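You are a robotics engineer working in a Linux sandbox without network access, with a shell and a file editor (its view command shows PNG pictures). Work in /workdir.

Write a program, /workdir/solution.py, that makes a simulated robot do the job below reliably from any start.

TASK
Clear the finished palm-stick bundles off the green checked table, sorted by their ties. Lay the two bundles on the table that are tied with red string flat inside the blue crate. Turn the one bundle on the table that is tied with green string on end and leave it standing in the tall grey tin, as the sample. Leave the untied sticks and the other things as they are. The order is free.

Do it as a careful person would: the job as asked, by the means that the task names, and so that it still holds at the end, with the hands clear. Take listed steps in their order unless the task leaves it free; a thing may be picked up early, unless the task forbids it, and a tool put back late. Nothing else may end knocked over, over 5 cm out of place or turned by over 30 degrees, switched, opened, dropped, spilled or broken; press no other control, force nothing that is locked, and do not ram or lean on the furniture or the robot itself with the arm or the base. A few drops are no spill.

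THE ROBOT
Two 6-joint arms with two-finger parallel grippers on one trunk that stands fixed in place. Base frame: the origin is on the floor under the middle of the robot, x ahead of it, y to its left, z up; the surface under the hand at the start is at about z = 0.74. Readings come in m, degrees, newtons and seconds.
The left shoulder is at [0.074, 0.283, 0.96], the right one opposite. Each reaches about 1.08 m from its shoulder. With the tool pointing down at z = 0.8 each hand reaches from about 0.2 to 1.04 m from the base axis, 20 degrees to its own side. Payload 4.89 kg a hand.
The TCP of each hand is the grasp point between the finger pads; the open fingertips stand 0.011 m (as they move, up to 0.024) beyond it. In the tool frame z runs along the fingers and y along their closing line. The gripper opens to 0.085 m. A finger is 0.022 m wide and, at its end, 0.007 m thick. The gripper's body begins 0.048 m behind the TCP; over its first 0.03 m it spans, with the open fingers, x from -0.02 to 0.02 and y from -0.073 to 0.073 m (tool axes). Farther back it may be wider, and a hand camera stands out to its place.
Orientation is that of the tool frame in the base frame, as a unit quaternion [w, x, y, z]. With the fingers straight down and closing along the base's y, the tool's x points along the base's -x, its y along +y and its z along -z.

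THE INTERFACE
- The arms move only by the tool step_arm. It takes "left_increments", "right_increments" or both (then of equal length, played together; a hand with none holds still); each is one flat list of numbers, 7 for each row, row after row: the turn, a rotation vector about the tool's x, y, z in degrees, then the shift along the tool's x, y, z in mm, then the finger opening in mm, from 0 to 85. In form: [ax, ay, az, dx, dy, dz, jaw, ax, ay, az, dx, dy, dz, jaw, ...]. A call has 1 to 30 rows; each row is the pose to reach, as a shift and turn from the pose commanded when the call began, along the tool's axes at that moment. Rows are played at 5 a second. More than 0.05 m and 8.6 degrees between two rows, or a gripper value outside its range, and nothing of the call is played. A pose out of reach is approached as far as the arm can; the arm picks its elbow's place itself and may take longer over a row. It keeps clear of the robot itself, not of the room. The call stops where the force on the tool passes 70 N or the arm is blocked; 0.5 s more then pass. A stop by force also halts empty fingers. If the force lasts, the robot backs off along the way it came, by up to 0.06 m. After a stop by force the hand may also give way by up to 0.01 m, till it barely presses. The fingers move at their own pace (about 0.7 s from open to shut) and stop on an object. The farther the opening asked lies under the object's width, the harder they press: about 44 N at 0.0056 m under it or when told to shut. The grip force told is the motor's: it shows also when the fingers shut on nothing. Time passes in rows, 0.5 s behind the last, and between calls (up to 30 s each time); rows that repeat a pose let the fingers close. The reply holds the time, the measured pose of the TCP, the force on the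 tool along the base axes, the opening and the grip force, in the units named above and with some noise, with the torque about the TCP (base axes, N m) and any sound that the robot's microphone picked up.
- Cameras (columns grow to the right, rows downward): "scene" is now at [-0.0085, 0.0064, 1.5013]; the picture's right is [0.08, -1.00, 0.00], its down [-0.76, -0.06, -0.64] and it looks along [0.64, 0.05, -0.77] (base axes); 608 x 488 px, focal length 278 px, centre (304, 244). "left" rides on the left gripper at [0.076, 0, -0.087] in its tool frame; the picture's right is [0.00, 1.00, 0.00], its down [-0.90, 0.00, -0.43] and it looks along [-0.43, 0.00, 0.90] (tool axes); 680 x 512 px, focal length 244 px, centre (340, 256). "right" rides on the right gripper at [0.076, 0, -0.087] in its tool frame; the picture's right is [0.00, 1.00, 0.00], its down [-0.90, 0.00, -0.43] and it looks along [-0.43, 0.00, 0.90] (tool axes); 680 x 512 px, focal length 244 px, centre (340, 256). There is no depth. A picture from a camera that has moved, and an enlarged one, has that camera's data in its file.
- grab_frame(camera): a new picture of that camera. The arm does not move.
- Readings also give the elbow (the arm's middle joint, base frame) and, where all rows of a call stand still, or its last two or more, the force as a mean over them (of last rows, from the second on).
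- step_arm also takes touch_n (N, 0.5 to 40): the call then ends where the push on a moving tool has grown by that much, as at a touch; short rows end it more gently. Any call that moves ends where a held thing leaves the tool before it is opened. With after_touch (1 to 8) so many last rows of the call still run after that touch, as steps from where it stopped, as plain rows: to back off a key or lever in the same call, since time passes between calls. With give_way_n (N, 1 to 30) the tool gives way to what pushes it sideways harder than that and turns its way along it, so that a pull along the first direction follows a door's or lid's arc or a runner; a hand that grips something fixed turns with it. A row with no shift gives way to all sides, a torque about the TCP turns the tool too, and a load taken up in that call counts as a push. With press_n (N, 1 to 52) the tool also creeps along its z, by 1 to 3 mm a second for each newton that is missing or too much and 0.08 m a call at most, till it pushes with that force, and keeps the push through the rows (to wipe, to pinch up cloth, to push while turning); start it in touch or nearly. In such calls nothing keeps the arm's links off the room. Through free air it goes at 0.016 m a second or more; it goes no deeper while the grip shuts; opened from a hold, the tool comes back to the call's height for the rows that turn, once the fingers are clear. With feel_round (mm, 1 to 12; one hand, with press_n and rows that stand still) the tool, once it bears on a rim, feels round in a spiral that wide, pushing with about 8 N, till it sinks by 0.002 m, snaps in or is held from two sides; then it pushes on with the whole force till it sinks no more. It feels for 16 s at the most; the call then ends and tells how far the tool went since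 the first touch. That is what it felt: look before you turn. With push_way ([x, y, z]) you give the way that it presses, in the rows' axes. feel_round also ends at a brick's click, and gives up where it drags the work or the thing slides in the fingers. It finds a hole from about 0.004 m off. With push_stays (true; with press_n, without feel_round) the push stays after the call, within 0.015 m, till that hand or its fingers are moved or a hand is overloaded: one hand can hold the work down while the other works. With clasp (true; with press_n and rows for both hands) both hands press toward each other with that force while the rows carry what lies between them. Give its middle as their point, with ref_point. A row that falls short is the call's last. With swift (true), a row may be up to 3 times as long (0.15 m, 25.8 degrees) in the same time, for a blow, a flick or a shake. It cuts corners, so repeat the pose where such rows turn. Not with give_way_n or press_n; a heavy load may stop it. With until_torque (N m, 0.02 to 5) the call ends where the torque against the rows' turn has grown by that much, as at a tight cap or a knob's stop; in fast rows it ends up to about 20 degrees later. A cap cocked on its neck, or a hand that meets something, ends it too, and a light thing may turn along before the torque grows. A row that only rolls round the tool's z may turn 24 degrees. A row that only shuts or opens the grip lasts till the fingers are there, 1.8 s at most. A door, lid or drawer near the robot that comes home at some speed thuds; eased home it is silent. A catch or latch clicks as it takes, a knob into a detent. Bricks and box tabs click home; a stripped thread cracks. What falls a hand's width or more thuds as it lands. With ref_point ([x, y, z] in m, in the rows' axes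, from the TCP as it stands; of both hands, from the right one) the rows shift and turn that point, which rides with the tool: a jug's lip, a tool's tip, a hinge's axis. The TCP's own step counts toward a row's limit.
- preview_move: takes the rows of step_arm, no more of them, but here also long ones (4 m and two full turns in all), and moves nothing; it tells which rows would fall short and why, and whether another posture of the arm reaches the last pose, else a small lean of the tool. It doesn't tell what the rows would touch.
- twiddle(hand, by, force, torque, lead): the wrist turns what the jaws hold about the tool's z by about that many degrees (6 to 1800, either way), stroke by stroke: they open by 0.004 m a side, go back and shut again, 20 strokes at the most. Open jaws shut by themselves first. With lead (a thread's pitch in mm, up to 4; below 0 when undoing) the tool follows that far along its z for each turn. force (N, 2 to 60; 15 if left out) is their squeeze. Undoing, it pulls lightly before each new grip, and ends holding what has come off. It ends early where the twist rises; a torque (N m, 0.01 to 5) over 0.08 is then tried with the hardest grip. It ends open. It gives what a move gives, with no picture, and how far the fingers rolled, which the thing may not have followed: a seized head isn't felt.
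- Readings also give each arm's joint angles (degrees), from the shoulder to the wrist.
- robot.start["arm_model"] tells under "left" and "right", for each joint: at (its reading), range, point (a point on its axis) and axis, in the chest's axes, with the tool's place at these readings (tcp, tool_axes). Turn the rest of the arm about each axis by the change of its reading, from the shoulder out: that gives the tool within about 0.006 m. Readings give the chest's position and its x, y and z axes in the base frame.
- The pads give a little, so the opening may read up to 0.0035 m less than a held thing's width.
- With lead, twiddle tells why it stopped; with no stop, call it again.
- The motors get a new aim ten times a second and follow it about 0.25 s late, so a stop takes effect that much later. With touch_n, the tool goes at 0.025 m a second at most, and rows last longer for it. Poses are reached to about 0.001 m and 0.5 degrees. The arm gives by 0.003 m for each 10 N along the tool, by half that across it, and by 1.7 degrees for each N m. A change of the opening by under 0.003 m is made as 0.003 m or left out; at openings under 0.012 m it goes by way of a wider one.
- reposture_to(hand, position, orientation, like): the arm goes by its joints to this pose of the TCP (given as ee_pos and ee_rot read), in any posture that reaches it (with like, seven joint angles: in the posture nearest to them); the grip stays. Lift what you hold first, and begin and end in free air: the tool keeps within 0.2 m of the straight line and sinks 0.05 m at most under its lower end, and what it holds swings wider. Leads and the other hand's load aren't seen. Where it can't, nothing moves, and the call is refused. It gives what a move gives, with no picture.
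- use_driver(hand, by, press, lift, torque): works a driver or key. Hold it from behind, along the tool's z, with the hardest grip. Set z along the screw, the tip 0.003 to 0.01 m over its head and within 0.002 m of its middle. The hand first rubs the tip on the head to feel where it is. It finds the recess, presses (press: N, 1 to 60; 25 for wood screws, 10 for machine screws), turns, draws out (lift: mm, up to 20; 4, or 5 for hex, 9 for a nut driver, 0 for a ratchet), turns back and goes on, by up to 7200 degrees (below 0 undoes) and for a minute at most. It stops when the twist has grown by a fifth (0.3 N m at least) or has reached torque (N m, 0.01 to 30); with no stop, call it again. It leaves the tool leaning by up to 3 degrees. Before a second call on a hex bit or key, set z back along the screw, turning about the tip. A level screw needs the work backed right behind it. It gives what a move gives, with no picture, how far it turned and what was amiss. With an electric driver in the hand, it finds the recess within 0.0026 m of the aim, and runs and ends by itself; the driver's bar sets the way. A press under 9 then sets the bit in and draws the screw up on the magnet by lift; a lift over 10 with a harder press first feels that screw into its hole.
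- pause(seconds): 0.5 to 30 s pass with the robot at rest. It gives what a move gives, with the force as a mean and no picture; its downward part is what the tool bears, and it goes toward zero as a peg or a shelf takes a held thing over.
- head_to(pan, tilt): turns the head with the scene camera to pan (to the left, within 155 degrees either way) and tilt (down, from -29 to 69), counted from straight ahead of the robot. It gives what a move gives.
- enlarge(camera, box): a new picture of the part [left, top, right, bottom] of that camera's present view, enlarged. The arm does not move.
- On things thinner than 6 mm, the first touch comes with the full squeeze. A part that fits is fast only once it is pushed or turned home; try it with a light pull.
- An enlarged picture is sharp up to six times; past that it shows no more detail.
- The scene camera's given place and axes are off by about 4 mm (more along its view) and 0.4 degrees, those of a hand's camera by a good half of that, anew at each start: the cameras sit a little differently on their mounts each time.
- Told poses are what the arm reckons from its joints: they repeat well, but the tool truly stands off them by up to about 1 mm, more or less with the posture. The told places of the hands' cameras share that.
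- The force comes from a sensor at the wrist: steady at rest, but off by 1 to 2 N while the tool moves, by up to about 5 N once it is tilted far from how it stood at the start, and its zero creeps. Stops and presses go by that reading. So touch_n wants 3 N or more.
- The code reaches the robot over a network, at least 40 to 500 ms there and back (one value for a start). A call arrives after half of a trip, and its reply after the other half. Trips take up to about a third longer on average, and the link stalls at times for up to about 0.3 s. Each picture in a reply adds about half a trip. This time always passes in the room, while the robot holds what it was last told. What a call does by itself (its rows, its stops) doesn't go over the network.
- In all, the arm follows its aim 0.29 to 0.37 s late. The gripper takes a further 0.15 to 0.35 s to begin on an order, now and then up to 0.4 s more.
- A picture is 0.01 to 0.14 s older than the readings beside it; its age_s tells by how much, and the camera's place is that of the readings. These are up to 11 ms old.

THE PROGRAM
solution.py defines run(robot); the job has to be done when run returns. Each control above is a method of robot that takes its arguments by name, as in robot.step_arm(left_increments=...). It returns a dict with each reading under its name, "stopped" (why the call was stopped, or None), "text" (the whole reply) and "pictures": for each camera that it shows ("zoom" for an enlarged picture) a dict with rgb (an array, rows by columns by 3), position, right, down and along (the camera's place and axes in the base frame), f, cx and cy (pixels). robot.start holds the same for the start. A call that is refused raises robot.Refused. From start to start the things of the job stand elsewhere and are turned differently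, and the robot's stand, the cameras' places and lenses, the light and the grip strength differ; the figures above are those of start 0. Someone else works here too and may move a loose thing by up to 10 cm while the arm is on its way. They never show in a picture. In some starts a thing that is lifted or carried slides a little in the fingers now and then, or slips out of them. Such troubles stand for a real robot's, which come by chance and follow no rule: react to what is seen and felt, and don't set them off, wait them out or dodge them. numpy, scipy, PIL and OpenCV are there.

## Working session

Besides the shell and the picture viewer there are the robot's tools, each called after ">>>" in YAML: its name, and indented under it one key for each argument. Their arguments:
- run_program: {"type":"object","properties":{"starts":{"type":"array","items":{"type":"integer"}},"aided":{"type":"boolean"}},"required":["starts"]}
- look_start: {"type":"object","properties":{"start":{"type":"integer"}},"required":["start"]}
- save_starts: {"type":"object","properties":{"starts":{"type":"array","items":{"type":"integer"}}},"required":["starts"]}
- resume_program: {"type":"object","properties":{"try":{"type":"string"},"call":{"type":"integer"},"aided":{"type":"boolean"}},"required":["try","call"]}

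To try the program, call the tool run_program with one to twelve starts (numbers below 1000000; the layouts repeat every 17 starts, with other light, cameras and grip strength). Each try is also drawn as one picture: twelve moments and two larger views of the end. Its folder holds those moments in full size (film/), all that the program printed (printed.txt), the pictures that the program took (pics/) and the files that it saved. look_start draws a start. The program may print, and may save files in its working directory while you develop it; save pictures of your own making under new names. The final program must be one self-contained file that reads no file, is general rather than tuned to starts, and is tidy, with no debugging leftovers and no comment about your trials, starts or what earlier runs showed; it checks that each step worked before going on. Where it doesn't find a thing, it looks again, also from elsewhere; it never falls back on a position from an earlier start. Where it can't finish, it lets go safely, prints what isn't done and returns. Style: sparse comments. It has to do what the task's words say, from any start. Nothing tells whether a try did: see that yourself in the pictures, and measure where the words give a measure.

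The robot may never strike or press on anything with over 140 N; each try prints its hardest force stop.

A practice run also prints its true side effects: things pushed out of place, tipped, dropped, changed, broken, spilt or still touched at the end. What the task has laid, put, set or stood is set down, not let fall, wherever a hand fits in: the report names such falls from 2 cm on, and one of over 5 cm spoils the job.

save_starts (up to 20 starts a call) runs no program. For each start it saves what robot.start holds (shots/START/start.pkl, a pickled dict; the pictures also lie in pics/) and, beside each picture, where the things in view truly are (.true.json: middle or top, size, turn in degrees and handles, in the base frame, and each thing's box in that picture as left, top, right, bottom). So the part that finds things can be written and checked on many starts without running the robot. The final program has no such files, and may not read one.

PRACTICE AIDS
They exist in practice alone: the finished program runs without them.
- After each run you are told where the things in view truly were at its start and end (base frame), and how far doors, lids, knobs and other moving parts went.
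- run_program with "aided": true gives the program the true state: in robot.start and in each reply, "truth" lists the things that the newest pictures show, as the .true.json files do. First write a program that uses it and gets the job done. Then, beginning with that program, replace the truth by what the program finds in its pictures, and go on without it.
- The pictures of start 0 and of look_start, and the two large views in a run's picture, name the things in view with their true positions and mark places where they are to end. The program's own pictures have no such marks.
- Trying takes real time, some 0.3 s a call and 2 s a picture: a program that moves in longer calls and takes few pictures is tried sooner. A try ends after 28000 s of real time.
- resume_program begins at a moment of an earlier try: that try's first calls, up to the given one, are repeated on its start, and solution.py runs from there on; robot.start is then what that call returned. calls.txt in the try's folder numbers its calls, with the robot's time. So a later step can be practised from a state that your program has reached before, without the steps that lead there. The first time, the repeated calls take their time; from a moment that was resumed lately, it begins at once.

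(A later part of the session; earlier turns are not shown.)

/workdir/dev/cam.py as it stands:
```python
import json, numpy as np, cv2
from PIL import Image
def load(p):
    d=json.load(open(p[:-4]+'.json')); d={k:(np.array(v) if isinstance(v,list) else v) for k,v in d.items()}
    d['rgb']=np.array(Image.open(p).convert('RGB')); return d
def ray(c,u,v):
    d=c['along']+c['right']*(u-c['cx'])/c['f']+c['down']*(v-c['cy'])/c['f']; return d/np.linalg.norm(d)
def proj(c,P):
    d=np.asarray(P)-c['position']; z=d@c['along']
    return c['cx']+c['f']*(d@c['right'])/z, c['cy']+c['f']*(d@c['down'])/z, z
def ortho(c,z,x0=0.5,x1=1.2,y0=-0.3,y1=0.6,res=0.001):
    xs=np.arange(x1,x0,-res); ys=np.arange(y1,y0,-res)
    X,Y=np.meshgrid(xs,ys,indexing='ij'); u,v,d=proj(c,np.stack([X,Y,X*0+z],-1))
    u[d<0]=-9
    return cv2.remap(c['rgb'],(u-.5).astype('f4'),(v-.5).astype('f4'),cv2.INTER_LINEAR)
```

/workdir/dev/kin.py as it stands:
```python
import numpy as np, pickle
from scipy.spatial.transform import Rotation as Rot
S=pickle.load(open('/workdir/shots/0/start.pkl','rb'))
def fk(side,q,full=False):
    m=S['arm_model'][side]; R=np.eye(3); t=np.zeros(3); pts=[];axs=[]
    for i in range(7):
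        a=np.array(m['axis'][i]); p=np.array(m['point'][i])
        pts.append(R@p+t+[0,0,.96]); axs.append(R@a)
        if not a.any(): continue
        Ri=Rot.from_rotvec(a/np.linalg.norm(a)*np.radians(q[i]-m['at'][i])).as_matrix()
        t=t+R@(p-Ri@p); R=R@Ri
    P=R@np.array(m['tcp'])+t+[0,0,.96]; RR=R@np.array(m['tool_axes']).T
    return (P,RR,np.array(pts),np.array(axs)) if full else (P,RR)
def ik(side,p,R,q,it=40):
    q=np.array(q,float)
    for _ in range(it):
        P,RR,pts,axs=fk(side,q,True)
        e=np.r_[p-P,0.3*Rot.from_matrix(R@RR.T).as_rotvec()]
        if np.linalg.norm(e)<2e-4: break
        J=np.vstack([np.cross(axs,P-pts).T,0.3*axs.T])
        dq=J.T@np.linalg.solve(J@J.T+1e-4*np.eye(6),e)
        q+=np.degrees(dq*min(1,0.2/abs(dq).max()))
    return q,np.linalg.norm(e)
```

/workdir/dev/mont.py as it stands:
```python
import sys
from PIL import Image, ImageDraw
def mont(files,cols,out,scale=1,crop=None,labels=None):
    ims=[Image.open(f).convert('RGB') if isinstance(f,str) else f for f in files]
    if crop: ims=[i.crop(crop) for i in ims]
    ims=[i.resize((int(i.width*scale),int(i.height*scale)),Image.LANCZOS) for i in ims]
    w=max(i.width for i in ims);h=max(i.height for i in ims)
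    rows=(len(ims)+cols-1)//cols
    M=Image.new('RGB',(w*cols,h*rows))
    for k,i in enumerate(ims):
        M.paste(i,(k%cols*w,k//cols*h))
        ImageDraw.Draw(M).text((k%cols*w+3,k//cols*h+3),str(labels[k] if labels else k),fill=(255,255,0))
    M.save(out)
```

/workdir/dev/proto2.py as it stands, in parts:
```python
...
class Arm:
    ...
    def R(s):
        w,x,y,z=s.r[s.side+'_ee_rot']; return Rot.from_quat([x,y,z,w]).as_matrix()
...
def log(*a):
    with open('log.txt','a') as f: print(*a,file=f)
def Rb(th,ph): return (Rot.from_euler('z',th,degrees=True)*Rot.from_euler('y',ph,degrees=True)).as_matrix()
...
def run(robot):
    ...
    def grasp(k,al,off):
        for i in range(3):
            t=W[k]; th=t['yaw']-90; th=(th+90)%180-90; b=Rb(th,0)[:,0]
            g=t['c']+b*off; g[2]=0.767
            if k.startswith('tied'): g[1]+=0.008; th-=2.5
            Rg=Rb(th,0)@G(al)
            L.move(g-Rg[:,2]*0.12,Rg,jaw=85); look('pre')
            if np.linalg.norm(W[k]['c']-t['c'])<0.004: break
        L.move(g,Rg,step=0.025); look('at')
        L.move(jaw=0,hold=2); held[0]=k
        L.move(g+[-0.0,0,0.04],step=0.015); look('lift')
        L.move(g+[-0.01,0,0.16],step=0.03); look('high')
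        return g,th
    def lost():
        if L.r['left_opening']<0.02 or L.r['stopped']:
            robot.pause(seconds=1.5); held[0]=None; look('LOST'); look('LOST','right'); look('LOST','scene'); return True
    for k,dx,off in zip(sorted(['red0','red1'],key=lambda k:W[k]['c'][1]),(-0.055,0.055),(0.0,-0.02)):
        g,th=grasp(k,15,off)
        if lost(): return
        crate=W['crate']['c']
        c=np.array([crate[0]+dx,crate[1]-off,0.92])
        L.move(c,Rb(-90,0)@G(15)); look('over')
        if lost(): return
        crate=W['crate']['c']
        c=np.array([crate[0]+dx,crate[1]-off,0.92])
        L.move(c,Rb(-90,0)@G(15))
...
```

>>> run_program:
  starts: [1,2,3,4,5,6]
  aided: true

```text
start 1: the program ran to its end; ended at 91 s after 65 calls; force stops 0; side effects: none; picture: runs/006_start1/film.png
truly, at the start (base frame, m): red-tied stick bundle middle [0.906, 0.18, 0.758], turned 90.0 degrees; crate top [0.48, -0.04, 0.752], turned 90.0 degrees; red-tied stick bundle middle [0.906, 0.31, 0.758], turned 90.0 degrees; tied stick bundle middle [0.924, 0.025, 0.759], turned 99.0 degrees; tall stick tin middle [0.816, 0.451, 0.835], turned -23.0 degrees; green raffia roll middle [0.635, 0.455, 0.78], turned 90.0 degrees
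truly, at the end (base frame, m): red-tied stick bundle middle [0.424, -0.04, 0.77], turned 0.0 degrees; crate top [0.48, -0.04, 0.752], turned 90.0 degrees; red-tied stick bundle middle [0.534, -0.04, 0.77], turned 0.0 degrees; tied stick bundle middle [0.819, 0.459, 0.985], turned -44.0 degrees; tall stick tin middle [0.819, 0.452, 0.835], turned -23.0 degrees; raffia tail middle [0.822, 0.423, 0.782]; green raffia roll middle [0.635, 0.455, 0.78], turned 90.0 degrees; raffia tail middle [0.841, 0.468, 0.781]

start 2: the program ran to its end; ended at 95 s after 65 calls; force stops 0; side effects: none; picture: runs/006_start2/film.png
truly, at the start (base frame, m): red-tied stick bundle middle [0.806, 0.18, 0.758], turned 90.0 degrees; crate top [0.38, -0.04, 0.752], turned 90.0 degrees; red-tied stick bundle middle [0.806, 0.31, 0.758], turned 90.0 degrees; tied stick bundle middle [0.824, 0.025, 0.759], turned 99.0 degrees; tall stick tin middle [0.798, 0.477, 0.836], turned 72.0 degrees; green raffia roll middle [0.535, 0.455, 0.78], turned 90.0 degrees; bundle crate middle [0.38, -0.04, 0.8], turned 90.0 degrees
truly, at the end (base frame, m): red-tied stick bundle middle [0.324, -0.041, 0.77], turned 0.0 degrees; crate top [0.38, -0.04, 0.752], turned 90.0 degrees; red-tied stick bundle middle [0.435, -0.042, 0.77], turned 0.0 degrees; tied stick bundle middle [0.789, 0.517, 0.984], turned -9.0 degrees; tall stick tin middle [0.798, 0.477, 0.836], turned 72.0 degrees; raffia tail middle [0.822, 0.456, 0.778]; raffia tail middle [0.828, 0.458, 0.78]; green raffia roll middle [0.535, 0.455, 0.78], turned 90.0 degrees

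start 3: the program ran to its end; ended at 89 s after 65 calls; force stops 0; side effects: none; picture: runs/006_start3/film.png
truly, at the start (base frame, m): red-tied stick bundle middle [0.856, 0.18, 0.758], turned 90.0 degrees; crate top [0.43, -0.04, 0.752], turned 90.0 degrees; red-tied stick bundle middle [0.856, 0.31, 0.758], turned 90.0 degrees; tied stick bundle middle [0.874, 0.025, 0.759], turned 99.0 degrees; tall stick tin middle [0.878, 0.475, 0.836], turned -102.0 degrees; bundle crate middle [0.43, -0.04, 0.8], turned 90.0 degrees; green raffia roll middle [0.585, 0.455, 0.78], turned 90.0 degrees
truly, at the end (base frame, m): red-tied stick bundle middle [0.375, -0.032, 0.77], turned 0.0 degrees; crate top [0.43, -0.04, 0.752], turned 90.0 degrees; red-tied stick bundle middle [0.485, -0.041, 0.77], turned 0.0 degrees; tied stick bundle middle [0.885, 0.516, 0.984], turned -25.0 degrees; tall stick tin middle [0.879, 0.475, 0.836], turned -102.0 degrees; raffia tail middle [0.9, 0.45, 0.779]; raffia tail middle [0.896, 0.454, 0.776]; green raffia roll middle [0.585, 0.455, 0.78], turned 90.0 degrees

start 4: the program ran to its end; ended at 54 s after 35 calls; force stops 0; side effects: none; picture: runs/006_start4/film.png
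truly, at the start (base frame, m): red-tied stick bundle middle [0.856, 0.18, 0.758], turned 90.0 degrees; crate top [0.43, -0.04, 0.752], turned 90.0 degrees; red-tied stick bundle middle [0.856, 0.31, 0.758], turned 90.0 degrees; tied stick bundle middle [0.874, 0.025, 0.759], turned 99.0 degrees; tall stick tin middle [0.718, 0.475, 0.836], turned 98.0 degrees; bundle crate middle [0.43, -0.04, 0.8], turned 90.0 degrees; green raffia roll middle [0.585, 0.455, 0.78], turned 90.0 degrees
truly, at the end (base frame, m): red-tied stick bundle middle [0.375, -0.035, 0.77], turned 0.0 degrees; crate top [0.43, -0.04, 0.752], turned 90.0 degrees; red-tied stick bundle middle [0.856, 0.31, 0.758], turned 90.0 degrees; tied stick bundle middle [0.874, 0.025, 0.759], turned 99.0 degrees; tall stick tin middle [0.718, 0.475, 0.836], turned 98.0 degrees; green raffia roll middle [0.585, 0.455, 0.78], turned 90.0 degrees; raffia tail middle [0.982, 0.087, 0.748]; raffia tail middle [1.078, 0.101, 0.749]; palm stick middle [0.875, -0.087, 0.742], turned 98.0 degrees; palm stick middle [0.877, -0.095, 0.745], turned 99.0 degrees; palm stick middle [0.862, -0.095, 0.742], turned 98.0 degrees

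start 5: the program ran to its end; ended at 46 s after 35 calls; force stops 0; side effects: none; picture: runs/006_start5/film.png
truly, at the start (base frame, m): red-tied stick bundle middle [0.906, 0.18, 0.758], turned 90.0 degrees; crate top [0.468, 0.044, 0.752], turned -90.0 degrees; red-tied stick bundle middle [0.906, 0.31, 0.758], turned 90.0 degrees; tied stick bundle middle [0.924, 0.026, 0.759], turned 99.0 degrees; tall stick tin middle [0.788, 0.444, 0.835], turned -161.0 degrees
truly, at the end (base frame, m): red-tied stick bundle middle [0.413, 0.043, 0.77], turned 0.0 degrees; crate top [0.468, 0.044, 0.752], turned -90.0 degrees; red-tied stick bundle middle [0.906, 0.31, 0.758], turned 90.0 degrees; tied stick bundle middle [0.924, 0.026, 0.759], turned 99.0 degrees; tall stick tin middle [0.792, 0.444, 0.835], turned -161.0 degrees; green raffia roll middle [0.635, 0.455, 0.78], turned 90.0 degrees; raffia tail middle [1.032, 0.088, 0.748]; raffia tail middle [1.128, 0.102, 0.749]; palm stick middle [0.925, -0.087, 0.742], turned 98.0 degrees; palm stick middle [0.927, -0.094, 0.745], turned 99.0 degrees; palm stick middle [0.912, -0.094, 0.742], turned 98.0 degrees

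start 6: the program ran to its end; ended at 109 s after 65 calls; force stops 0; side effects: none; picture: runs/006_start6/film.png
truly, at the start (base frame, m): red-tied stick bundle middle [0.856, 0.18, 0.758], turned 90.0 degrees; crate top [0.43, -0.04, 0.752], turned 90.0 degrees; red-tied stick bundle middle [0.784, 0.324, 0.758], turned 93.0 degrees; tied stick bundle middle [0.874, 0.025, 0.759], turned 99.0 degrees; tall stick tin middle [0.847, 0.478, 0.836], turned 8.0 degrees; bundle crate middle [0.43, -0.04, 0.8], turned 90.0 degrees
truly, at the end (base frame, m): red-tied stick bundle middle [0.376, -0.041, 0.77], turned 0.0 degrees; crate top [0.43, -0.04, 0.752], turned 90.0 degrees; red-tied stick bundle middle [0.485, -0.021, 0.77], turned 0.0 degrees; tied stick bundle middle [0.851, 0.517, 0.984], turned -15.0 degrees; tall stick tin middle [0.847, 0.478, 0.836], turned 8.0 degrees; raffia tail middle [0.862, 0.456, 0.776]; raffia tail middle [0.869, 0.455, 0.778]; green raffia roll middle [0.585, 0.455, 0.78], turned 90.0 degrees
```

```bash
cd /workdir; for i in 1 3 4 5 6; do echo == $i; grep -v "^at\|^lift" runs/006_start$i/log.txt | sed 's/tied stick bundle/grn/; s/in hand//' | cut -c1-200 | tail -14; done
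```

```text
== 1
low red0 t 25.8  [ 2. -0.  8.] tilt 0 yaw 0.0 op 0.0511 27.6
laid red0 t 32.2 MOVED [ 0.425 -0.04   0.792] -> [ 0.424 -0.04   0.77 ] 0.0 0
high red1 t 44.1  [-17.  -1.  17.] tilt 0 yaw 90.0 op 0.054 27.1
over red1 t 47.7  [-16.  -1.  17.] tilt 0 yaw 0.0 op 0.054 27.4
low red1 t 50.4  [-16.  -0.  18.] tilt 0 yaw 0.0 op 0.054 27.6
laid red1 t 56.6 MOVED [ 0.535 -0.04   0.787] -> [ 0.534 -0.04   0.77 ] 0.0 0
high grn t 67.8  [  3. -14.   7.] tilt 0 yaw 99.0 op 0.0515 27.7
up grn t 75.8  [  1. -13.   6.] tilt 90 yaw -44.0 op 0.0515 27.4
up grn t 75.8  [  1. -14.   7.] tilt 90 yaw -44.0 op 0.0515 27.4
overtin grn t 80.0  [  2. -14.   6.] tilt 90 yaw -44.0 op 0.0515 27.8
overtin grn t 80.0  [  2. -14.   6.] tilt 90 yaw -44.0 op 0.0515 27.8
in grn t 84.3  [  2. -14.   6.] tilt 90 yaw -44.0 op 0.0515 26.8
down [0.8185 0.4529 0.9862]
end grn t 90.5 MOVED [0.812 0.467 1.02 ] -> [0.819 0.459 0.985] -44.0 90
== 3
low red0 t 24.5  [10. -0.  9.] tilt 1 yaw 0.0 op 0.0502 39.5
laid red0 t 30.9 MOVED [ 0.375 -0.033  0.789] -> [ 0.375 -0.032  0.77 ] 0.0 0
high red1 t 42.1  [-18.  -0.  15.] tilt 0 yaw 90.0 op 0.054 44.9
over red1 t 45.9  [-19.  -1.  15.] tilt 0 yaw 0.0 op 0.054 44.7
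low red1 t 48.4  [-18.   0.  15.] tilt 0 yaw 0.0 op 0.054 45.2
laid red1 t 54.6 MOVED [ 0.485 -0.042  0.791] -> [ 0.485 -0.041  0.77 ] 0.0 0
high grn t 66.3  [  3. -14.   8.] tilt 0 yaw 99.0 op 0.0521 43.9
up grn t 74.2  [  2. -14.   7.] tilt 90 yaw -45.0 op 0.0517 45.1
up grn t 74.2  [  2. -13.   6.] tilt 90 yaw -45.0 op 0.0517 45.1
overtin grn t 78.2  [  7. -14.   6.] tilt 90 yaw -45.0 op 0.0513 41.2
overtin grn t 78.2  [  7. -14.   6.] tilt 90 yaw -45.0 op 0.0513 41.2
in grn t 82.7  [  7. -14.   6.] tilt 90 yaw -45.0 op 0.0513 40.5
down [0.8779 0.4756 0.9856]
end grn t 88.9 MOVED [0.874 0.491 1.024] -> [0.885 0.516 0.984] -25.0 78
== 4
high red0 t 21.2  [1. 1. 9.] tilt 0 yaw 90.0 op 0.0511 38.6
over red0 t 25.3  [ 8. -0.  9.] tilt 1 yaw 0.0 op 0.0503 35.7
low red0 t 28.7  [8. 0. 9.] tilt 1 yaw 0.0 op 0.0503 35.1
laid red0 t 35.6 MOVED [ 0.375 -0.034  0.79 ] -> [ 0.375 -0.035  0.77 ] 0.0 0
STOP 43.4 [0.8404 0.3084 0.798 ] stopped in row 5 (left hand): the arm was blocked (forearm on something outside); the commanded pose is now the measured one []
high red1 t 50.0  [ 19.  -1. 171.] tilt 0 yaw 90.0 op 0.0 28.1
== 5
high red0 t 18.4  [ 1. -0.  8.] tilt 0 yaw 90.0 op 0.0512 36.5
over red0 t 21.9  [1. 0. 8.] tilt 0 yaw 0.0 op 0.0512 36.8
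low red0 t 24.4  [1. 0. 9.] tilt 0 yaw 0.0 op 0.0512 36.2
laid red0 t 30.9 MOVED [0.414 0.043 0.792] -> [0.413 0.043 0.77 ] 0.0 0
high red1 t 43.4  [ 20.  -0. 170.] tilt 0 yaw 90.0 op 0.0 30.3
== 6
low red0 t 29.5  [1. 0. 8.] tilt 0 yaw 0.0 op 0.0512 33.1
laid red0 t 37.0 MOVED [ 0.375 -0.042  0.792] -> [ 0.376 -0.041  0.77 ] 0.0 0
high red1 t 51.6  [-10.   0.  14.] tilt 0 yaw 93.0 op 0.0528 31.7
over red1 t 56.0  [ 1.  1. 15.] tilt 1 yaw 0.0 op 0.0516 27.2
low red1 t 59.6  [ 3. -0. 14.] tilt 1 yaw 0.0 op 0.0512 26.7
laid red1 t 67.0 MOVED [ 0.484 -0.02   0.785] -> [ 0.485 -0.021  0.77 ] 0.0 0
high grn t 81.2  [  3. -13.   8.] tilt 0 yaw 99.0 op 0.0516 33.3
up grn t 90.3  [  6. -14.   9.] tilt 89 yaw -44.0 op 0.0512 31.2
up grn t 90.3  [  6. -14.   9.] tilt 89 yaw -44.0 op 0.0512 31.2
overtin grn t 95.7  [ 11. -14.   6.] tilt 89 yaw -45.0 op 0.0508 29.8
overtin grn t 95.7  [ 11. -14.   6.] tilt 89 yaw -45.0 op 0.0508 29.8
in grn t 101.3  [ 11. -14.   6.] tilt 89 yaw -45.0 op 0.0508 29.0
down [0.8472 0.4775 0.9821]
end grn t 108.7 MOVED [0.844 0.495 1.028] -> [0.851 0.517 0.984] -15.0 76
```

```bash
cd /workdir; cat > dev/k2.py <<'E'
import sys,glob,json; sys.path.insert(0,'dev')
from kin import *
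np.set_printoptions(precision=3,suppress=True,linewidth=200)
A=np.array([[0,1,0],[-.903,0,-.43],[-.43,0,.903]])
for s in (4,5,2):
    for f in sorted(glob.glob(f'runs/006_start{s}/pics/*left.json'))[9:12]:
        c=json.load(open(f)); R=np.array([c['right'],c['down'],c['along']]).T@A
        p=np.array(c['position'])-R@[.076,0,-.087]
        q,e=ik('left',p,R,[0,50,0,60,120,90,0]); P,RR,pts,ax=fk('left',q,True)
        print(s,f[-13:],p,R[:,2],'el',pts[3],'w1',pts[4],'w2',pts[5])
E
python3 dev/k2.py; python3 -c "
import sys,glob; sys.path.insert(0,'dev')
from mont import *
f=sorted(glob.glob('runs/006_start4/film/*.png'))[8:10]+sorted(glob.glob('runs/006_start5/film/*.png'))[9:10]
mont(f,3,'dev/m1.png',0.8,None,[x[-14:] for x in f])
"
```

```text
4 030_left.json [0.806 0.308 0.881] [ 0.257 -0.006 -0.967] el [0.314 0.422 1.301] w1 [0.643 0.433 1.089] w2 [0.648 0.306 1.089]
4 032_left.json [0.841 0.309 0.798] [ 0.286  0.006 -0.958] el [0.37  0.422 1.251] w1 [0.672 0.432 1.001] w2 [0.676 0.305 1.001]
4 036_left.json [0.836 0.31  0.807] [ 0.286  0.005 -0.958] el [0.363 0.423 1.258] w1 [0.667 0.433 1.01 ] w2 [0.671 0.306 1.01 ]
5 030_left.json [0.854 0.312 0.881] [ 0.255 -0.002 -0.967] el [0.346 0.423 1.275] w1 [0.692 0.436 1.09 ] w2 [0.696 0.309 1.09 ]
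5 032_left.json [0.89  0.311 0.783] [ 0.279  0.004 -0.96 ] el [0.402 0.424 1.213] w1 [0.722 0.434 0.987] w2 [0.726 0.307 0.987]
5 036_left.json [0.886 0.311 0.808] [ 0.289  0.004 -0.957] el [0.39  0.423 1.227] w1 [0.717 0.434 1.01 ] w2 [0.721 0.307 1.01 ]
2 030_left.json [0.754 0.31  0.881] [ 0.255  0.004 -0.967] el [0.278 0.421 1.325] w1 [0.591 0.432 1.089] w2 [0.596 0.305 1.089]
2 032_left.json [0.785 0.31  0.767] [ 0.26  -0.002 -0.966] el [0.357 0.424 1.264] w1 [0.621 0.434 0.975] w2 [0.626 0.307 0.975]
2 036_left.json [0.786 0.309 0.807] [ 0.26  -0.002 -0.966] el [0.336 0.423 1.283] w1 [0.622 0.433 1.015] w2 [0.626 0.306 1.015]
```

View /workdir/dev/m1.png

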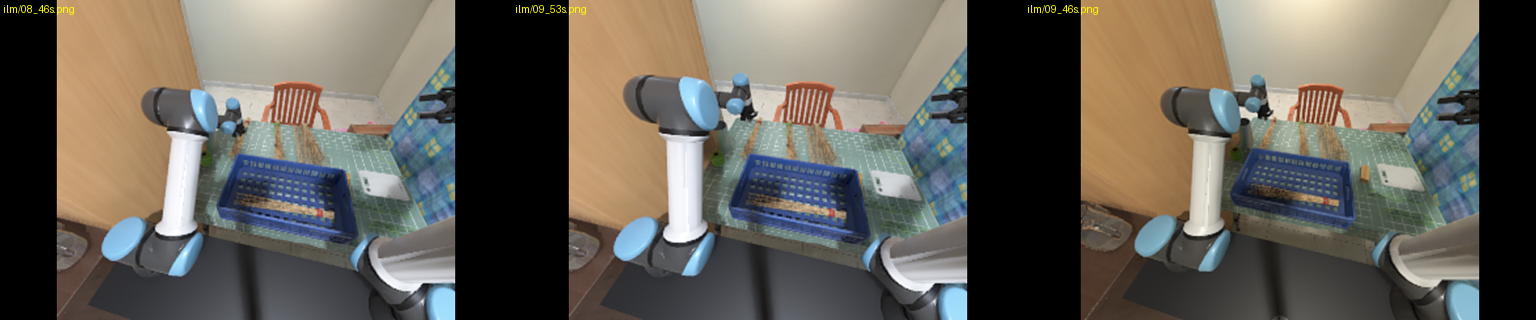

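```bash
cd /workdir; sed -i "s/g,th=grasp(k,15,off)/al=5 if dx<0 else -8; g,th=grasp(k,al,off)/; s/@G(15)/@G(al)/; s/g+\[-0.01,0,0.16\]/g+[-0.015,0,0.14]/" solution.py; sed -i "s/L.move(g-Rg\[:,2\]\*0.12,Rg,jaw=85)/L.move(g+[-0.03,0,0.11],Rg,jaw=85)/" solution.py; cp solution.py dev/proto2.py; python3 -c "import ast;ast.parse(open('solution.py').read())"
```

```text
(no output)
```

>>> run_program:
  starts: [4,5,7,8,9,10,11,12,13,14,15,16]
  aided: true

```text
start 4: the program ran to its end; ended at 103 s after 65 calls; force stops 0; side effects: none; picture: runs/007_start4/film.png
truly, at the start (base frame, m): red-tied stick bundle middle [0.856, 0.18, 0.758], turned 90.0 degrees; crate top [0.43, -0.04, 0.752], turned 90.0 degrees; red-tied stick bundle middle [0.856, 0.31, 0.758], turned 90.0 degrees; tied stick bundle middle [0.874, 0.025, 0.759], turned 99.0 degrees; tall stick tin middle [0.718, 0.475, 0.836], turned 98.0 degrees; bundle crate middle [0.43, -0.04, 0.8], turned 90.0 degrees; green raffia roll middle [0.585, 0.455, 0.78], turned 90.0 degrees
truly, at the end (base frame, m): red-tied stick bundle middle [0.376, -0.033, 0.77], turned 0.0 degrees; crate top [0.43, -0.04, 0.752], turned 90.0 degrees; red-tied stick bundle middle [0.486, -0.031, 0.77], turned 0.0 degrees; tied stick bundle middle [0.723, 0.513, 0.983], turned -15.0 degrees; tall stick tin middle [0.718, 0.475, 0.836], turned 98.0 degrees; green raffia roll middle [0.585, 0.455, 0.78], turned 90.0 degrees; raffia tail middle [0.736, 0.442, 0.782]; raffia tail middle [0.736, 0.446, 0.777]

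start 5: the program ran to its end; ended at 89 s after 65 calls; force stops 0; side effects: none; picture: runs/007_start5/film.png
truly, at the start (base frame, m): red-tied stick bundle middle [0.906, 0.18, 0.758], turned 90.0 degrees; crate top [0.468, 0.044, 0.752], turned -90.0 degrees; red-tied stick bundle middle [0.906, 0.31, 0.758], turned 90.0 degrees; tied stick bundle middle [0.924, 0.026, 0.759], turned 99.0 degrees; tall stick tin middle [0.788, 0.444, 0.835], turned -161.0 degrees
truly, at the end (base frame, m): red-tied stick bundle middle [0.414, 0.044, 0.77], turned 0.0 degrees; crate top [0.468, 0.044, 0.752], turned -90.0 degrees; red-tied stick bundle middle [0.522, 0.043, 0.77], turned 0.0 degrees; tied stick bundle middle [0.779, 0.489, 0.98], turned -11.0 degrees; tall stick tin middle [0.788, 0.444, 0.835], turned -161.0 degrees; raffia tail middle [0.799, 0.409, 0.789]; green raffia roll middle [0.635, 0.455, 0.78], turned 90.0 degrees; raffia tail middle [0.817, 0.421, 0.776]

start 7: the program ran to its end; ended at 84 s after 65 calls; force stops 0; side effects: none; picture: runs/007_start7/film.png
truly, at the start (base frame, m): red-tied stick bundle middle [0.906, 0.18, 0.758], turned 90.0 degrees; crate top [0.48, -0.04, 0.752], turned 90.0 degrees; red-tied stick bundle middle [0.906, 0.31, 0.758], turned 90.0 degrees; tied stick bundle middle [0.924, 0.025, 0.759], turned 99.0 degrees; tall stick tin middle [0.902, 0.473, 0.836], turned 16.0 degrees
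truly, at the end (base frame, m): red-tied stick bundle middle [0.425, -0.04, 0.77], turned 0.0 degrees; crate top [0.48, -0.04, 0.752], turned 90.0 degrees; red-tied stick bundle middle [0.535, -0.041, 0.77], turned 0.0 degrees; tied stick bundle middle [0.905, 0.475, 0.986], turned -45.0 degrees; tall stick tin middle [0.902, 0.473, 0.836], turned 16.0 degrees; raffia tail middle [0.906, 0.446, 0.782]; green raffia roll middle [0.635, 0.455, 0.78], turned 90.0 degrees

start 8: the program ran to its end; ended at 108 s after 65 calls; force stops 0; side effects: none; picture: runs/007_start8/film.png
truly, at the start (base frame, m): red-tied stick bundle middle [0.856, 0.23, 0.758], turned 90.0 degrees; crate top [0.43, 0.01, 0.752], turned 90.0 degrees; red-tied stick bundle middle [0.856, 0.36, 0.758], turned 90.0 degrees; tied stick bundle middle [0.874, 0.075, 0.759], turned 99.0 degrees; tall stick tin middle [0.748, 0.497, 0.835], turned 59.0 degrees; bundle crate middle [0.43, 0.01, 0.8], turned 90.0 degrees
truly, at the end (base frame, m): red-tied stick bundle middle [0.375, 0.012, 0.77], turned 1.0 degrees; crate top [0.43, 0.01, 0.752], turned 90.0 degrees; red-tied stick bundle middle [0.485, 0.009, 0.77], turned 0.0 degrees; tied stick bundle middle [0.741, 0.542, 0.98], turned -16.0 degrees; tall stick tin middle [0.748, 0.497, 0.835], turned 59.0 degrees; raffia tail middle [0.763, 0.463, 0.784]; green raffia roll middle [0.585, 0.505, 0.78], turned 90.0 degrees; raffia tail middle [0.774, 0.47, 0.778]; raffia tail middle [0.744, 0.511, 0.774]

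start 9: the program ran to its end; ended at 112 s after 65 calls; force stops 0; side effects: none; picture: runs/007_start9/film.png
truly, at the start (base frame, m): red-tied stick bundle middle [0.806, 0.18, 0.758], turned 90.0 degrees; crate top [0.38, -0.04, 0.752], turned 90.0 degrees; red-tied stick bundle middle [0.806, 0.31, 0.758], turned 90.0 degrees; tied stick bundle middle [0.824, 0.025, 0.759], turned 99.0 degrees; tall stick tin middle [0.985, 0.457, 0.835], turned 112.0 degrees; green raffia roll middle [0.535, 0.455, 0.78], turned 90.0 degrees; bundle crate middle [0.38, -0.04, 0.8], turned 90.0 degrees
truly, at the end (base frame, m): red-tied stick bundle middle [0.325, -0.041, 0.77], turned 0.0 degrees; crate top [0.38, -0.04, 0.752], turned 90.0 degrees; red-tied stick bundle middle [0.435, -0.04, 0.77], turned 0.0 degrees; tied stick bundle middle [0.981, 0.503, 0.98], turned -16.0 degrees; tall stick tin middle [0.985, 0.457, 0.835], turned 112.0 degrees; raffia tail middle [0.999, 0.42, 0.784]; raffia tail middle [1.005, 0.428, 0.777]

start 10: the program ran to its end; ended at 102 s after 65 calls; force stops 0; side effects: none; picture: runs/007_start10/film.png
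truly, at the start (base frame, m): red-tied stick bundle middle [0.806, 0.18, 0.758], turned 90.0 degrees; crate top [0.38, -0.04, 0.752], turned 90.0 degrees; red-tied stick bundle middle [0.806, 0.31, 0.758], turned 90.0 degrees; tied stick bundle middle [0.824, 0.025, 0.759], turned 99.0 degrees; tall stick tin middle [0.947, 0.425, 0.835], turned 93.0 degrees; bundle crate middle [0.38, -0.04, 0.8], turned 90.0 degrees; green raffia roll middle [0.535, 0.455, 0.78], turned 90.0 degrees
truly, at the end (base frame, m): red-tied stick bundle middle [0.324, -0.04, 0.77], turned 0.0 degrees; crate top [0.38, -0.04, 0.752], turned 90.0 degrees; red-tied stick bundle middle [0.435, -0.041, 0.77], turned 0.0 degrees; tied stick bundle middle [0.953, 0.428, 0.987], turned -47.0 degrees; tall stick tin middle [0.949, 0.424, 0.836], turned 93.0 degrees; raffia tail middle [0.944, 0.4, 0.776]; raffia tail middle [0.952, 0.439, 0.774]; green raffia roll middle [0.535, 0.455, 0.78], turned 90.0 degrees

start 11: the program ran to its end; ended at 83 s after 65 calls; force stops 0; side effects: none; picture: runs/007_start11/film.png
truly, at the start (base frame, m): red-tied stick bundle middle [0.856, 0.23, 0.758], turned 90.0 degrees; crate top [0.43, 0.01, 0.752], turned 90.0 degrees; red-tied stick bundle middle [0.856, 0.36, 0.758], turned 90.0 degrees; tied stick bundle middle [0.874, 0.075, 0.759], turned 99.0 degrees; tall stick tin middle [0.748, 0.507, 0.835], turned -31.0 degrees; bundle crate middle [0.43, 0.01, 0.8], turned 90.0 degrees
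truly, at the end (base frame, m): red-tied stick bundle middle [0.376, 0.012, 0.77], turned 0.0 degrees; crate top [0.43, 0.01, 0.752], turned 90.0 degrees; red-tied stick bundle middle [0.486, 0.018, 0.77], turned 0.0 degrees; tied stick bundle middle [0.739, 0.551, 0.981], turned -9.0 degrees; tall stick tin middle [0.748, 0.507, 0.835], turned -31.0 degrees; raffia tail middle [0.759, 0.472, 0.79]; green raffia roll middle [0.585, 0.505, 0.78], turned 90.0 degrees; raffia tail middle [0.775, 0.484, 0.777]; raffia tail middle [0.741, 0.519, 0.775]

start 12: the program ran to its end; ended at 91 s after 65 calls; force stops 0; side effects: none; picture: runs/007_start12/film.png
truly, at the start (base frame, m): red-tied stick bundle middle [0.906, 0.23, 0.758], turned 90.0 degrees; crate top [0.48, 0.01, 0.752], turned 90.0 degrees; red-tied stick bundle middle [0.849, 0.389, 0.758], turned 91.0 degrees; tied stick bundle middle [0.924, 0.075, 0.759], turned 99.0 degrees; tall stick tin middle [0.93, 0.513, 0.836], turned -174.0 degrees; green raffia roll middle [0.635, 0.505, 0.78], turned 90.0 degrees
truly, at the end (base frame, m): red-tied stick bundle middle [0.425, 0.014, 0.77], turned 0.0 degrees; crate top [0.48, 0.01, 0.752], turned 90.0 degrees; red-tied stick bundle middle [0.535, 0.011, 0.77], turned 0.0 degrees; tied stick bundle middle [0.925, 0.518, 0.986], turned -45.0 degrees; tall stick tin middle [0.93, 0.513, 0.836], turned -174.0 degrees; raffia tail middle [0.932, 0.482, 0.781]; raffia tail middle [0.928, 0.532, 0.775]; green raffia roll middle [0.635, 0.505, 0.78], turned 90.0 degrees

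start 13: the program ran to its end; ended at 87 s after 65 calls; force stops 0; side effects: none; picture: runs/007_start13/film.png
truly, at the start (base frame, m): red-tied stick bundle middle [0.906, 0.18, 0.758], turned 90.0 degrees; crate top [0.48, -0.04, 0.752], turned 90.0 degrees; red-tied stick bundle middle [0.906, 0.31, 0.758], turned 90.0 degrees; tied stick bundle middle [0.924, 0.025, 0.759], turned 99.0 degrees; tall stick tin middle [0.998, 0.46, 0.835], turned -141.0 degrees; bundle crate middle [0.48, -0.04, 0.8], turned 90.0 degrees
truly, at the end (base frame, m): red-tied stick bundle middle [0.425, -0.035, 0.77], turned 0.0 degrees; crate top [0.48, -0.04, 0.752], turned 90.0 degrees; red-tied stick bundle middle [0.534, -0.041, 0.77], turned 0.0 degrees; tied stick bundle middle [0.99, 0.469, 0.986], turned -45.0 degrees; tall stick tin middle [0.998, 0.46, 0.835], turned -141.0 degrees; raffia tail middle [0.998, 0.429, 0.781]; green raffia roll middle [0.635, 0.455, 0.78], turned 90.0 degrees

start 14: the program ran to its end; ended at 87 s after 65 calls; force stops 0; side effects: none; picture: runs/007_start14/film.png
truly, at the start (base frame, m): red-tied stick bundle middle [0.856, 0.18, 0.758], turned 90.0 degrees; crate top [0.43, -0.04, 0.752], turned 90.0 degrees; red-tied stick bundle middle [0.856, 0.31, 0.758], turned 90.0 degrees; tied stick bundle middle [0.874, 0.026, 0.759], turned 99.0 degrees; tall stick tin middle [0.723, 0.437, 0.835], turned 41.0 degrees; bundle crate middle [0.43, -0.04, 0.8], turned 90.0 degrees
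truly, at the end (base frame, m): red-tied stick bundle middle [0.376, -0.036, 0.77], turned 0.0 degrees; crate top [0.43, -0.04, 0.752], turned 90.0 degrees; red-tied stick bundle middle [0.485, -0.023, 0.77], turned 0.0 degrees; tied stick bundle middle [0.71, 0.482, 0.98], turned -17.0 degrees; tall stick tin middle [0.723, 0.437, 0.835], turned 41.0 degrees; raffia tail middle [0.74, 0.405, 0.786]; green raffia roll middle [0.585, 0.455, 0.78], turned 90.0 degrees; raffia tail middle [0.755, 0.413, 0.778]

start 15: the program ran to its end; ended at 101 s after 65 calls; force stops 0; side effects: none; picture: runs/007_start15/film.png
truly, at the start (base frame, m): red-tied stick bundle middle [0.856, 0.18, 0.758], turned 90.0 degrees; crate top [0.43, -0.04, 0.752], turned 90.0 degrees; red-tied stick bundle middle [0.856, 0.31, 0.758], turned 90.0 degrees; tied stick bundle middle [0.874, 0.025, 0.759], turned 99.0 degrees; tall stick tin middle [0.967, 0.436, 0.835], turned 168.0 degrees; green raffia roll middle [0.585, 0.455, 0.78], turned 90.0 degrees; bundle crate middle [0.43, -0.04, 0.8], turned 90.0 degrees
truly, at the end (base frame, m): red-tied stick bundle middle [0.374, -0.031, 0.77], turned 0.0 degrees; crate top [0.43, -0.04, 0.752], turned 90.0 degrees; red-tied stick bundle middle [0.484, -0.042, 0.77], turned 0.0 degrees; tied stick bundle middle [0.964, 0.442, 0.987], turned -45.0 degrees; tall stick tin middle [0.969, 0.435, 0.836], turned 168.0 degrees; raffia tail middle [0.967, 0.405, 0.781]; raffia tail middle [0.965, 0.453, 0.774]; green raffia roll middle [0.585, 0.455, 0.78], turned 90.0 degrees

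start 16: the program ran to its end; ended at 108 s after 65 calls; force stops 0; side effects: none; picture: runs/007_start16/film.png
truly, at the start (base frame, m): red-tied stick bundle middle [0.806, 0.18, 0.758], turned 90.0 degrees; crate top [0.38, -0.04, 0.752], turned 90.0 degrees; red-tied stick bundle middle [0.806, 0.31, 0.758], turned 90.0 degrees; tied stick bundle middle [0.824, 0.025, 0.759], turned 99.0 degrees; tall stick tin middle [0.71, 0.443, 0.835], turned -73.0 degrees; green raffia roll middle [0.535, 0.455, 0.78], turned 90.0 degrees
truly, at the end (base frame, m): red-tied stick bundle middle [0.325, -0.04, 0.77], turned 0.0 degrees; crate top [0.38, -0.04, 0.752], turned 90.0 degrees; red-tied stick bundle middle [0.434, -0.04, 0.77], turned 0.0 degrees; tied stick bundle middle [0.71, 0.447, 0.985], turned -44.0 degrees; tall stick tin middle [0.71, 0.443, 0.835], turned -73.0 degrees; raffia tail middle [0.717, 0.415, 0.776]; raffia tail middle [0.727, 0.416, 0.776]; green raffia roll middle [0.535, 0.455, 0.78], turned 90.0 degrees
```

```bash
cd /workdir; grep -h "MOVED\|STOP\|LOST" runs/007_start*/log.txt | grep -v "^laid\|^end" | cut -c1-150| head; for i in 4 5 7 8 9 10 11 12 13 14 15 16; do echo -n "$i: "; grep "^low\|^in \|^down" runs/007_start$i/log.txt | sed 's/tied stick bundle/grn/; s/t [0-9.]* in hand//; s/yaw [-0-9.]*//; s/low //; s/  */ /g' | tr '\n' '|'; echo; done
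```

```text
4: red0 [ 8. 1. 11.] tilt 1 op 0.0503 34.9|red1 [-12. 0. 11.] tilt 0 op 0.0534 32.9|in grn [ 18. -15. 5.] tilt 89 op 0.0499 30.8|down [0.7184 0.4748 0.9747]|
5: red0 [ 1. -0. 9.] tilt 0 op 0.0512 36.8|red1 [-22. -1. 7.] tilt 0 op 0.0549 36.4|in grn [ 4. -14. 8.] tilt 90 op 0.0515 36.6|down [0.7879 0.4442 0.9867]|
7: red0 [ 1. -0. 9.] tilt 0 op 0.0515 30.8|red1 [-22. -0. 6.] tilt 0 op 0.0548 30.2|in grn [ 2. -13. 8.] tilt 90 op 0.0515 30.9|down [0.9023 0.4734 0.9868]|
8: red0 [ 3. -0. 9.] tilt 0 op 0.0512 22.1|red1 [-21. -0. 7.] tilt 1 op 0.0548 23.9|in grn [ 11. -14. 4.] tilt 89 op 0.0508 21.1|down [0.7478 0.497 0.9804]|
9: red0 [-0. -0. 9.] tilt 0 op 0.0516 24.1|red1 [-21. -0. 7.] tilt 1 op 0.0548 23.9|in grn [ 5. -14. 6.] tilt 89 op 0.0512 22.4|down [0.9852 0.4571 0.9867]|
10: red0 [-0. -1. 10.] tilt 1 op 0.0516 34.7|red1 [-21. 0. 6.] tilt 0 op 0.0548 34.4|in grn [ 0. -14. 7.] tilt 90 op 0.052 34.2|down [0.9465 0.4251 0.9885]|
11: red0 [ 3. 1. 10.] tilt 0 op 0.0511 41.5|red1 [-14. 1. 9.] tilt 0 op 0.0536 37.2|in grn [ 5. -13. 8.] tilt 90 op 0.0514 41.7|down [0.7479 0.507 0.9867]|
12: red0 [ 5. -1. 10.] tilt 1 op 0.0508 25.2|red1 [-21. -0. 7.] tilt 1 op 0.0545 27.5|in grn [ 11. -14. 9.] tilt 88 op 0.0508 25.9|down [0.9296 0.5134 0.9796]|
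13: red0 [ 7. -0. 10.] tilt 1 op 0.0507 33.8|red1 [-21. -0. 6.] tilt 1 op 0.0549 35.7|in grn [ 18. -14. 7.] tilt 87 op 0.0501 28.7|down [0.9982 0.4601 0.9712]|
14: red0 [5. 1. 9.] tilt 1 op 0.0509 31.4|red1 [-6. 1. 14.] tilt 0 op 0.0525 27.9|in grn [ 10. -14. 7.] tilt 90 op 0.0512 30.8|down [0.723 0.4366 0.9782]|
15: red0 [10. -1. 10.] tilt 3 op 0.0503 26.0|red1 [-22. -1. 6.] tilt 0 op 0.055 30.1|in grn [ 13. -13. 6.] tilt 88 op 0.0503 25.1|down [0.9672 0.4354 0.9775]|
16: red0 [ 1. -0. 9.] tilt 0 op 0.0516 38.3|red1 [-22. -1. 6.] tilt 1 op 0.0548 39.5|in grn [ 1. -14. 6.] tilt 89 op 0.052 37.9|down [0.7097 0.4427 0.9866]|
```

```bash
cd /workdir; cat > dev/truth.py <<'E'
import json,numpy as np
def truth(i):
    i%=17; T={}
    for c in ['scene','left','right']:
        for t in json.load(open(f'/workdir/shots/{i}/pics/000_{c}.true.json'))['things']:
            T[(t['name'],tuple(t.get('centre',t.get('top'))))]=t
    T=list(T.values()); g=lambda n:[t for t in T if t['name']==n]
    out=dict(tin=np.array(g('tall stick tin')[0]['centre'][:2]),crate=np.array([*g('crate')[0]['top'][:2],g('crate')[0]['yaw']]),bundles=[])
    for t in g('red-tied stick bundle'): out['bundles'].append(('red',np.array(t['centre']),t['yaw']-90))
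    t=g('tied stick bundle')[0]; out['bundles'].append(('green',np.array(t['centre'])+[0,0.013,0],t['yaw']-90-2.7))
    return out
E
cat > dev/c1.py <<'E'
import sys,glob; sys.path.insert(0,'dev')
from cam import *; from truth import truth; from mont import mont
np.set_printoptions(precision=2,suppress=True,linewidth=200)
ims=[]
for i in range(1,17):
    d=sorted(glob.glob(f'runs/00[67]_start{i}'))[-1]; c=load(sorted(glob.glob(d+'/pics/*left.png'))[1]); T=truth(i)
    ims.append(Image.fromarray(c['rgb']))
    def col(P):
        u,v,_=proj(c,np.array(P)); return np.median(c['rgb'][v.astype(int),u.astype(int)].astype(float),0)
    def lc(x): x=np.log(x+4); return np.array([x[0]-x[1],x[2]-x[1]])
    k,b,y=T['bundles'][0]; g=T['bundles'][2]; e=np.array([np.cos(np.radians(g[2])),np.sin(np.radians(g[2])),0])
    cloth=col([b+[s,-.065,-.018] for s in np.linspace(-.15,.15,40)])
    st=col([b+[s,t,.015] for s in np.linspace(-.15,.1,40) for t in (-.01,0,.01)])
    red=col([b+[.172+s,t,.015] for s in (-.006,0,.006) for t in (-.008,0,.008)])
    gr=col([g[1]+e*(.172+s)+[0,t,.015] for s in (-.006,0,.006) for t in (-.008,0,.008)])
    cr=col([[T['crate'][0]+.16,T['crate'][1]+s,.85] for s in np.linspace(-.2,.2,30)])
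    print(i,cloth,lc(cloth),'st',st,lc(st)-lc(cloth),'red',lc(red)-lc(cloth),'gr',lc(gr)-lc(cloth),'cr',lc(cr)-lc(cloth))
mont(ims[:12],4,'dev/m1.png',0.75,(60,40,620,400),list(range(1,17)))
E
python3 dev/c1.py
```

```text
1 [197.  219.5 201.5] [-0.11 -0.08] st [192. 154. 112.] [ 0.32 -0.23] red [ 0.59 -0.07] gr [ 0.02 -0.38] cr [-0.14  0.6 ]
2 [150. 181. 172.] [-0.18 -0.05] st [163. 139. 106.] [ 0.34 -0.21] red [ 0.83 -0.02] gr [-0.07 -0.45] cr [0.   0.38]
3 [141.  164.5 158.5] [-0.15 -0.04] st [153.  127.5  96. ] [ 0.33 -0.24] red [ 0.68 -0.1 ] gr [-0.06 -0.51] cr [-0.03  0.43]
4 [151.  177.  168.5] [-0.16 -0.05] st [154.5 129.   96. ] [ 0.33 -0.24] red [ 0.85 -0.05] gr [-0.13 -0.57] cr [-0.12  0.48]
5 [168. 185. 163.] [-0.09 -0.12] st [166.  129.5  87. ] [ 0.34 -0.26] red [ 0.54 -0.18] gr [ 0.02 -0.5 ] cr [0.02 0.39]
6 [147. 166. 157.] [-0.12 -0.05] st [155. 125.  96.] [ 0.33 -0.2 ] red [ 0.73 -0.01] gr [ 0.01 -0.45] cr [-0.01  0.4 ]
7 [173. 184. 165.] [-0.06 -0.11] st [179. 138.  97.] [ 0.31 -0.23] red [ 0.57 -0.16] gr [ 0.07 -0.38] cr [-0.09  0.52]
8 [152. 183. 188.] [-0.18  0.03] st [166.5 146.  124. ] [ 0.31 -0.18] red [ 0.68 -0.07] gr [-0.04 -0.55] cr [-0.03  0.39]
9 [148. 176. 163.] [-0.17 -0.07] st [152.5 129.5  96. ] [ 0.33 -0.21] red [ 0.69 -0.08] gr [-0.13 -0.49] cr [-0.03  0.46]
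10 [163. 181. 169.] [-0.1  -0.07] st [160.  129.   93.5] [ 0.31 -0.24] red [0.6 0. ] gr [-0.16 -0.7 ] cr [-0.05  0.41]
11 [155. 188. 178.] [-0.19 -0.05] st [156.5 136.  103. ] [ 0.33 -0.22] red [ 0.77 -0.12] gr [-0.05 -0.46] cr [0.  0.4]
12 [173. 195. 188.] [-0.12 -0.04] st [174.5 146.5 116. ] [ 0.29 -0.19] red [ 0.67 -0.13] gr [ 0.02 -0.43] cr [-0.17  0.6 ]
13 [146.  167.  156.5] [-0.13 -0.06] st [142.5 117.5  87. ] [ 0.32 -0.23] red [ 0.58 -0.09] gr [-0.1  -0.55] cr [-0.04  0.43]
14 [154.5 175.  158.5] [-0.12 -0.1 ] st [172.  137.5  98.5] [ 0.34 -0.23] red [ 0.77 -0.05] gr [-0.02 -0.54] cr [-0.01  0.41]
15 [133. 153. 145.] [-0.14 -0.05] st [134. 113.  91.] [ 0.3  -0.16] red [ 0.82 -0.1 ] gr [-0.11 -0.5 ] cr [-0.07  0.45]
16 [168. 187. 171.] [-0.1  -0.09] st [190.  156.5 116.5] [ 0.29 -0.2 ] red [ 0.72 -0.11] gr [-0.07 -0.61] cr [-0.05  0.43]
```

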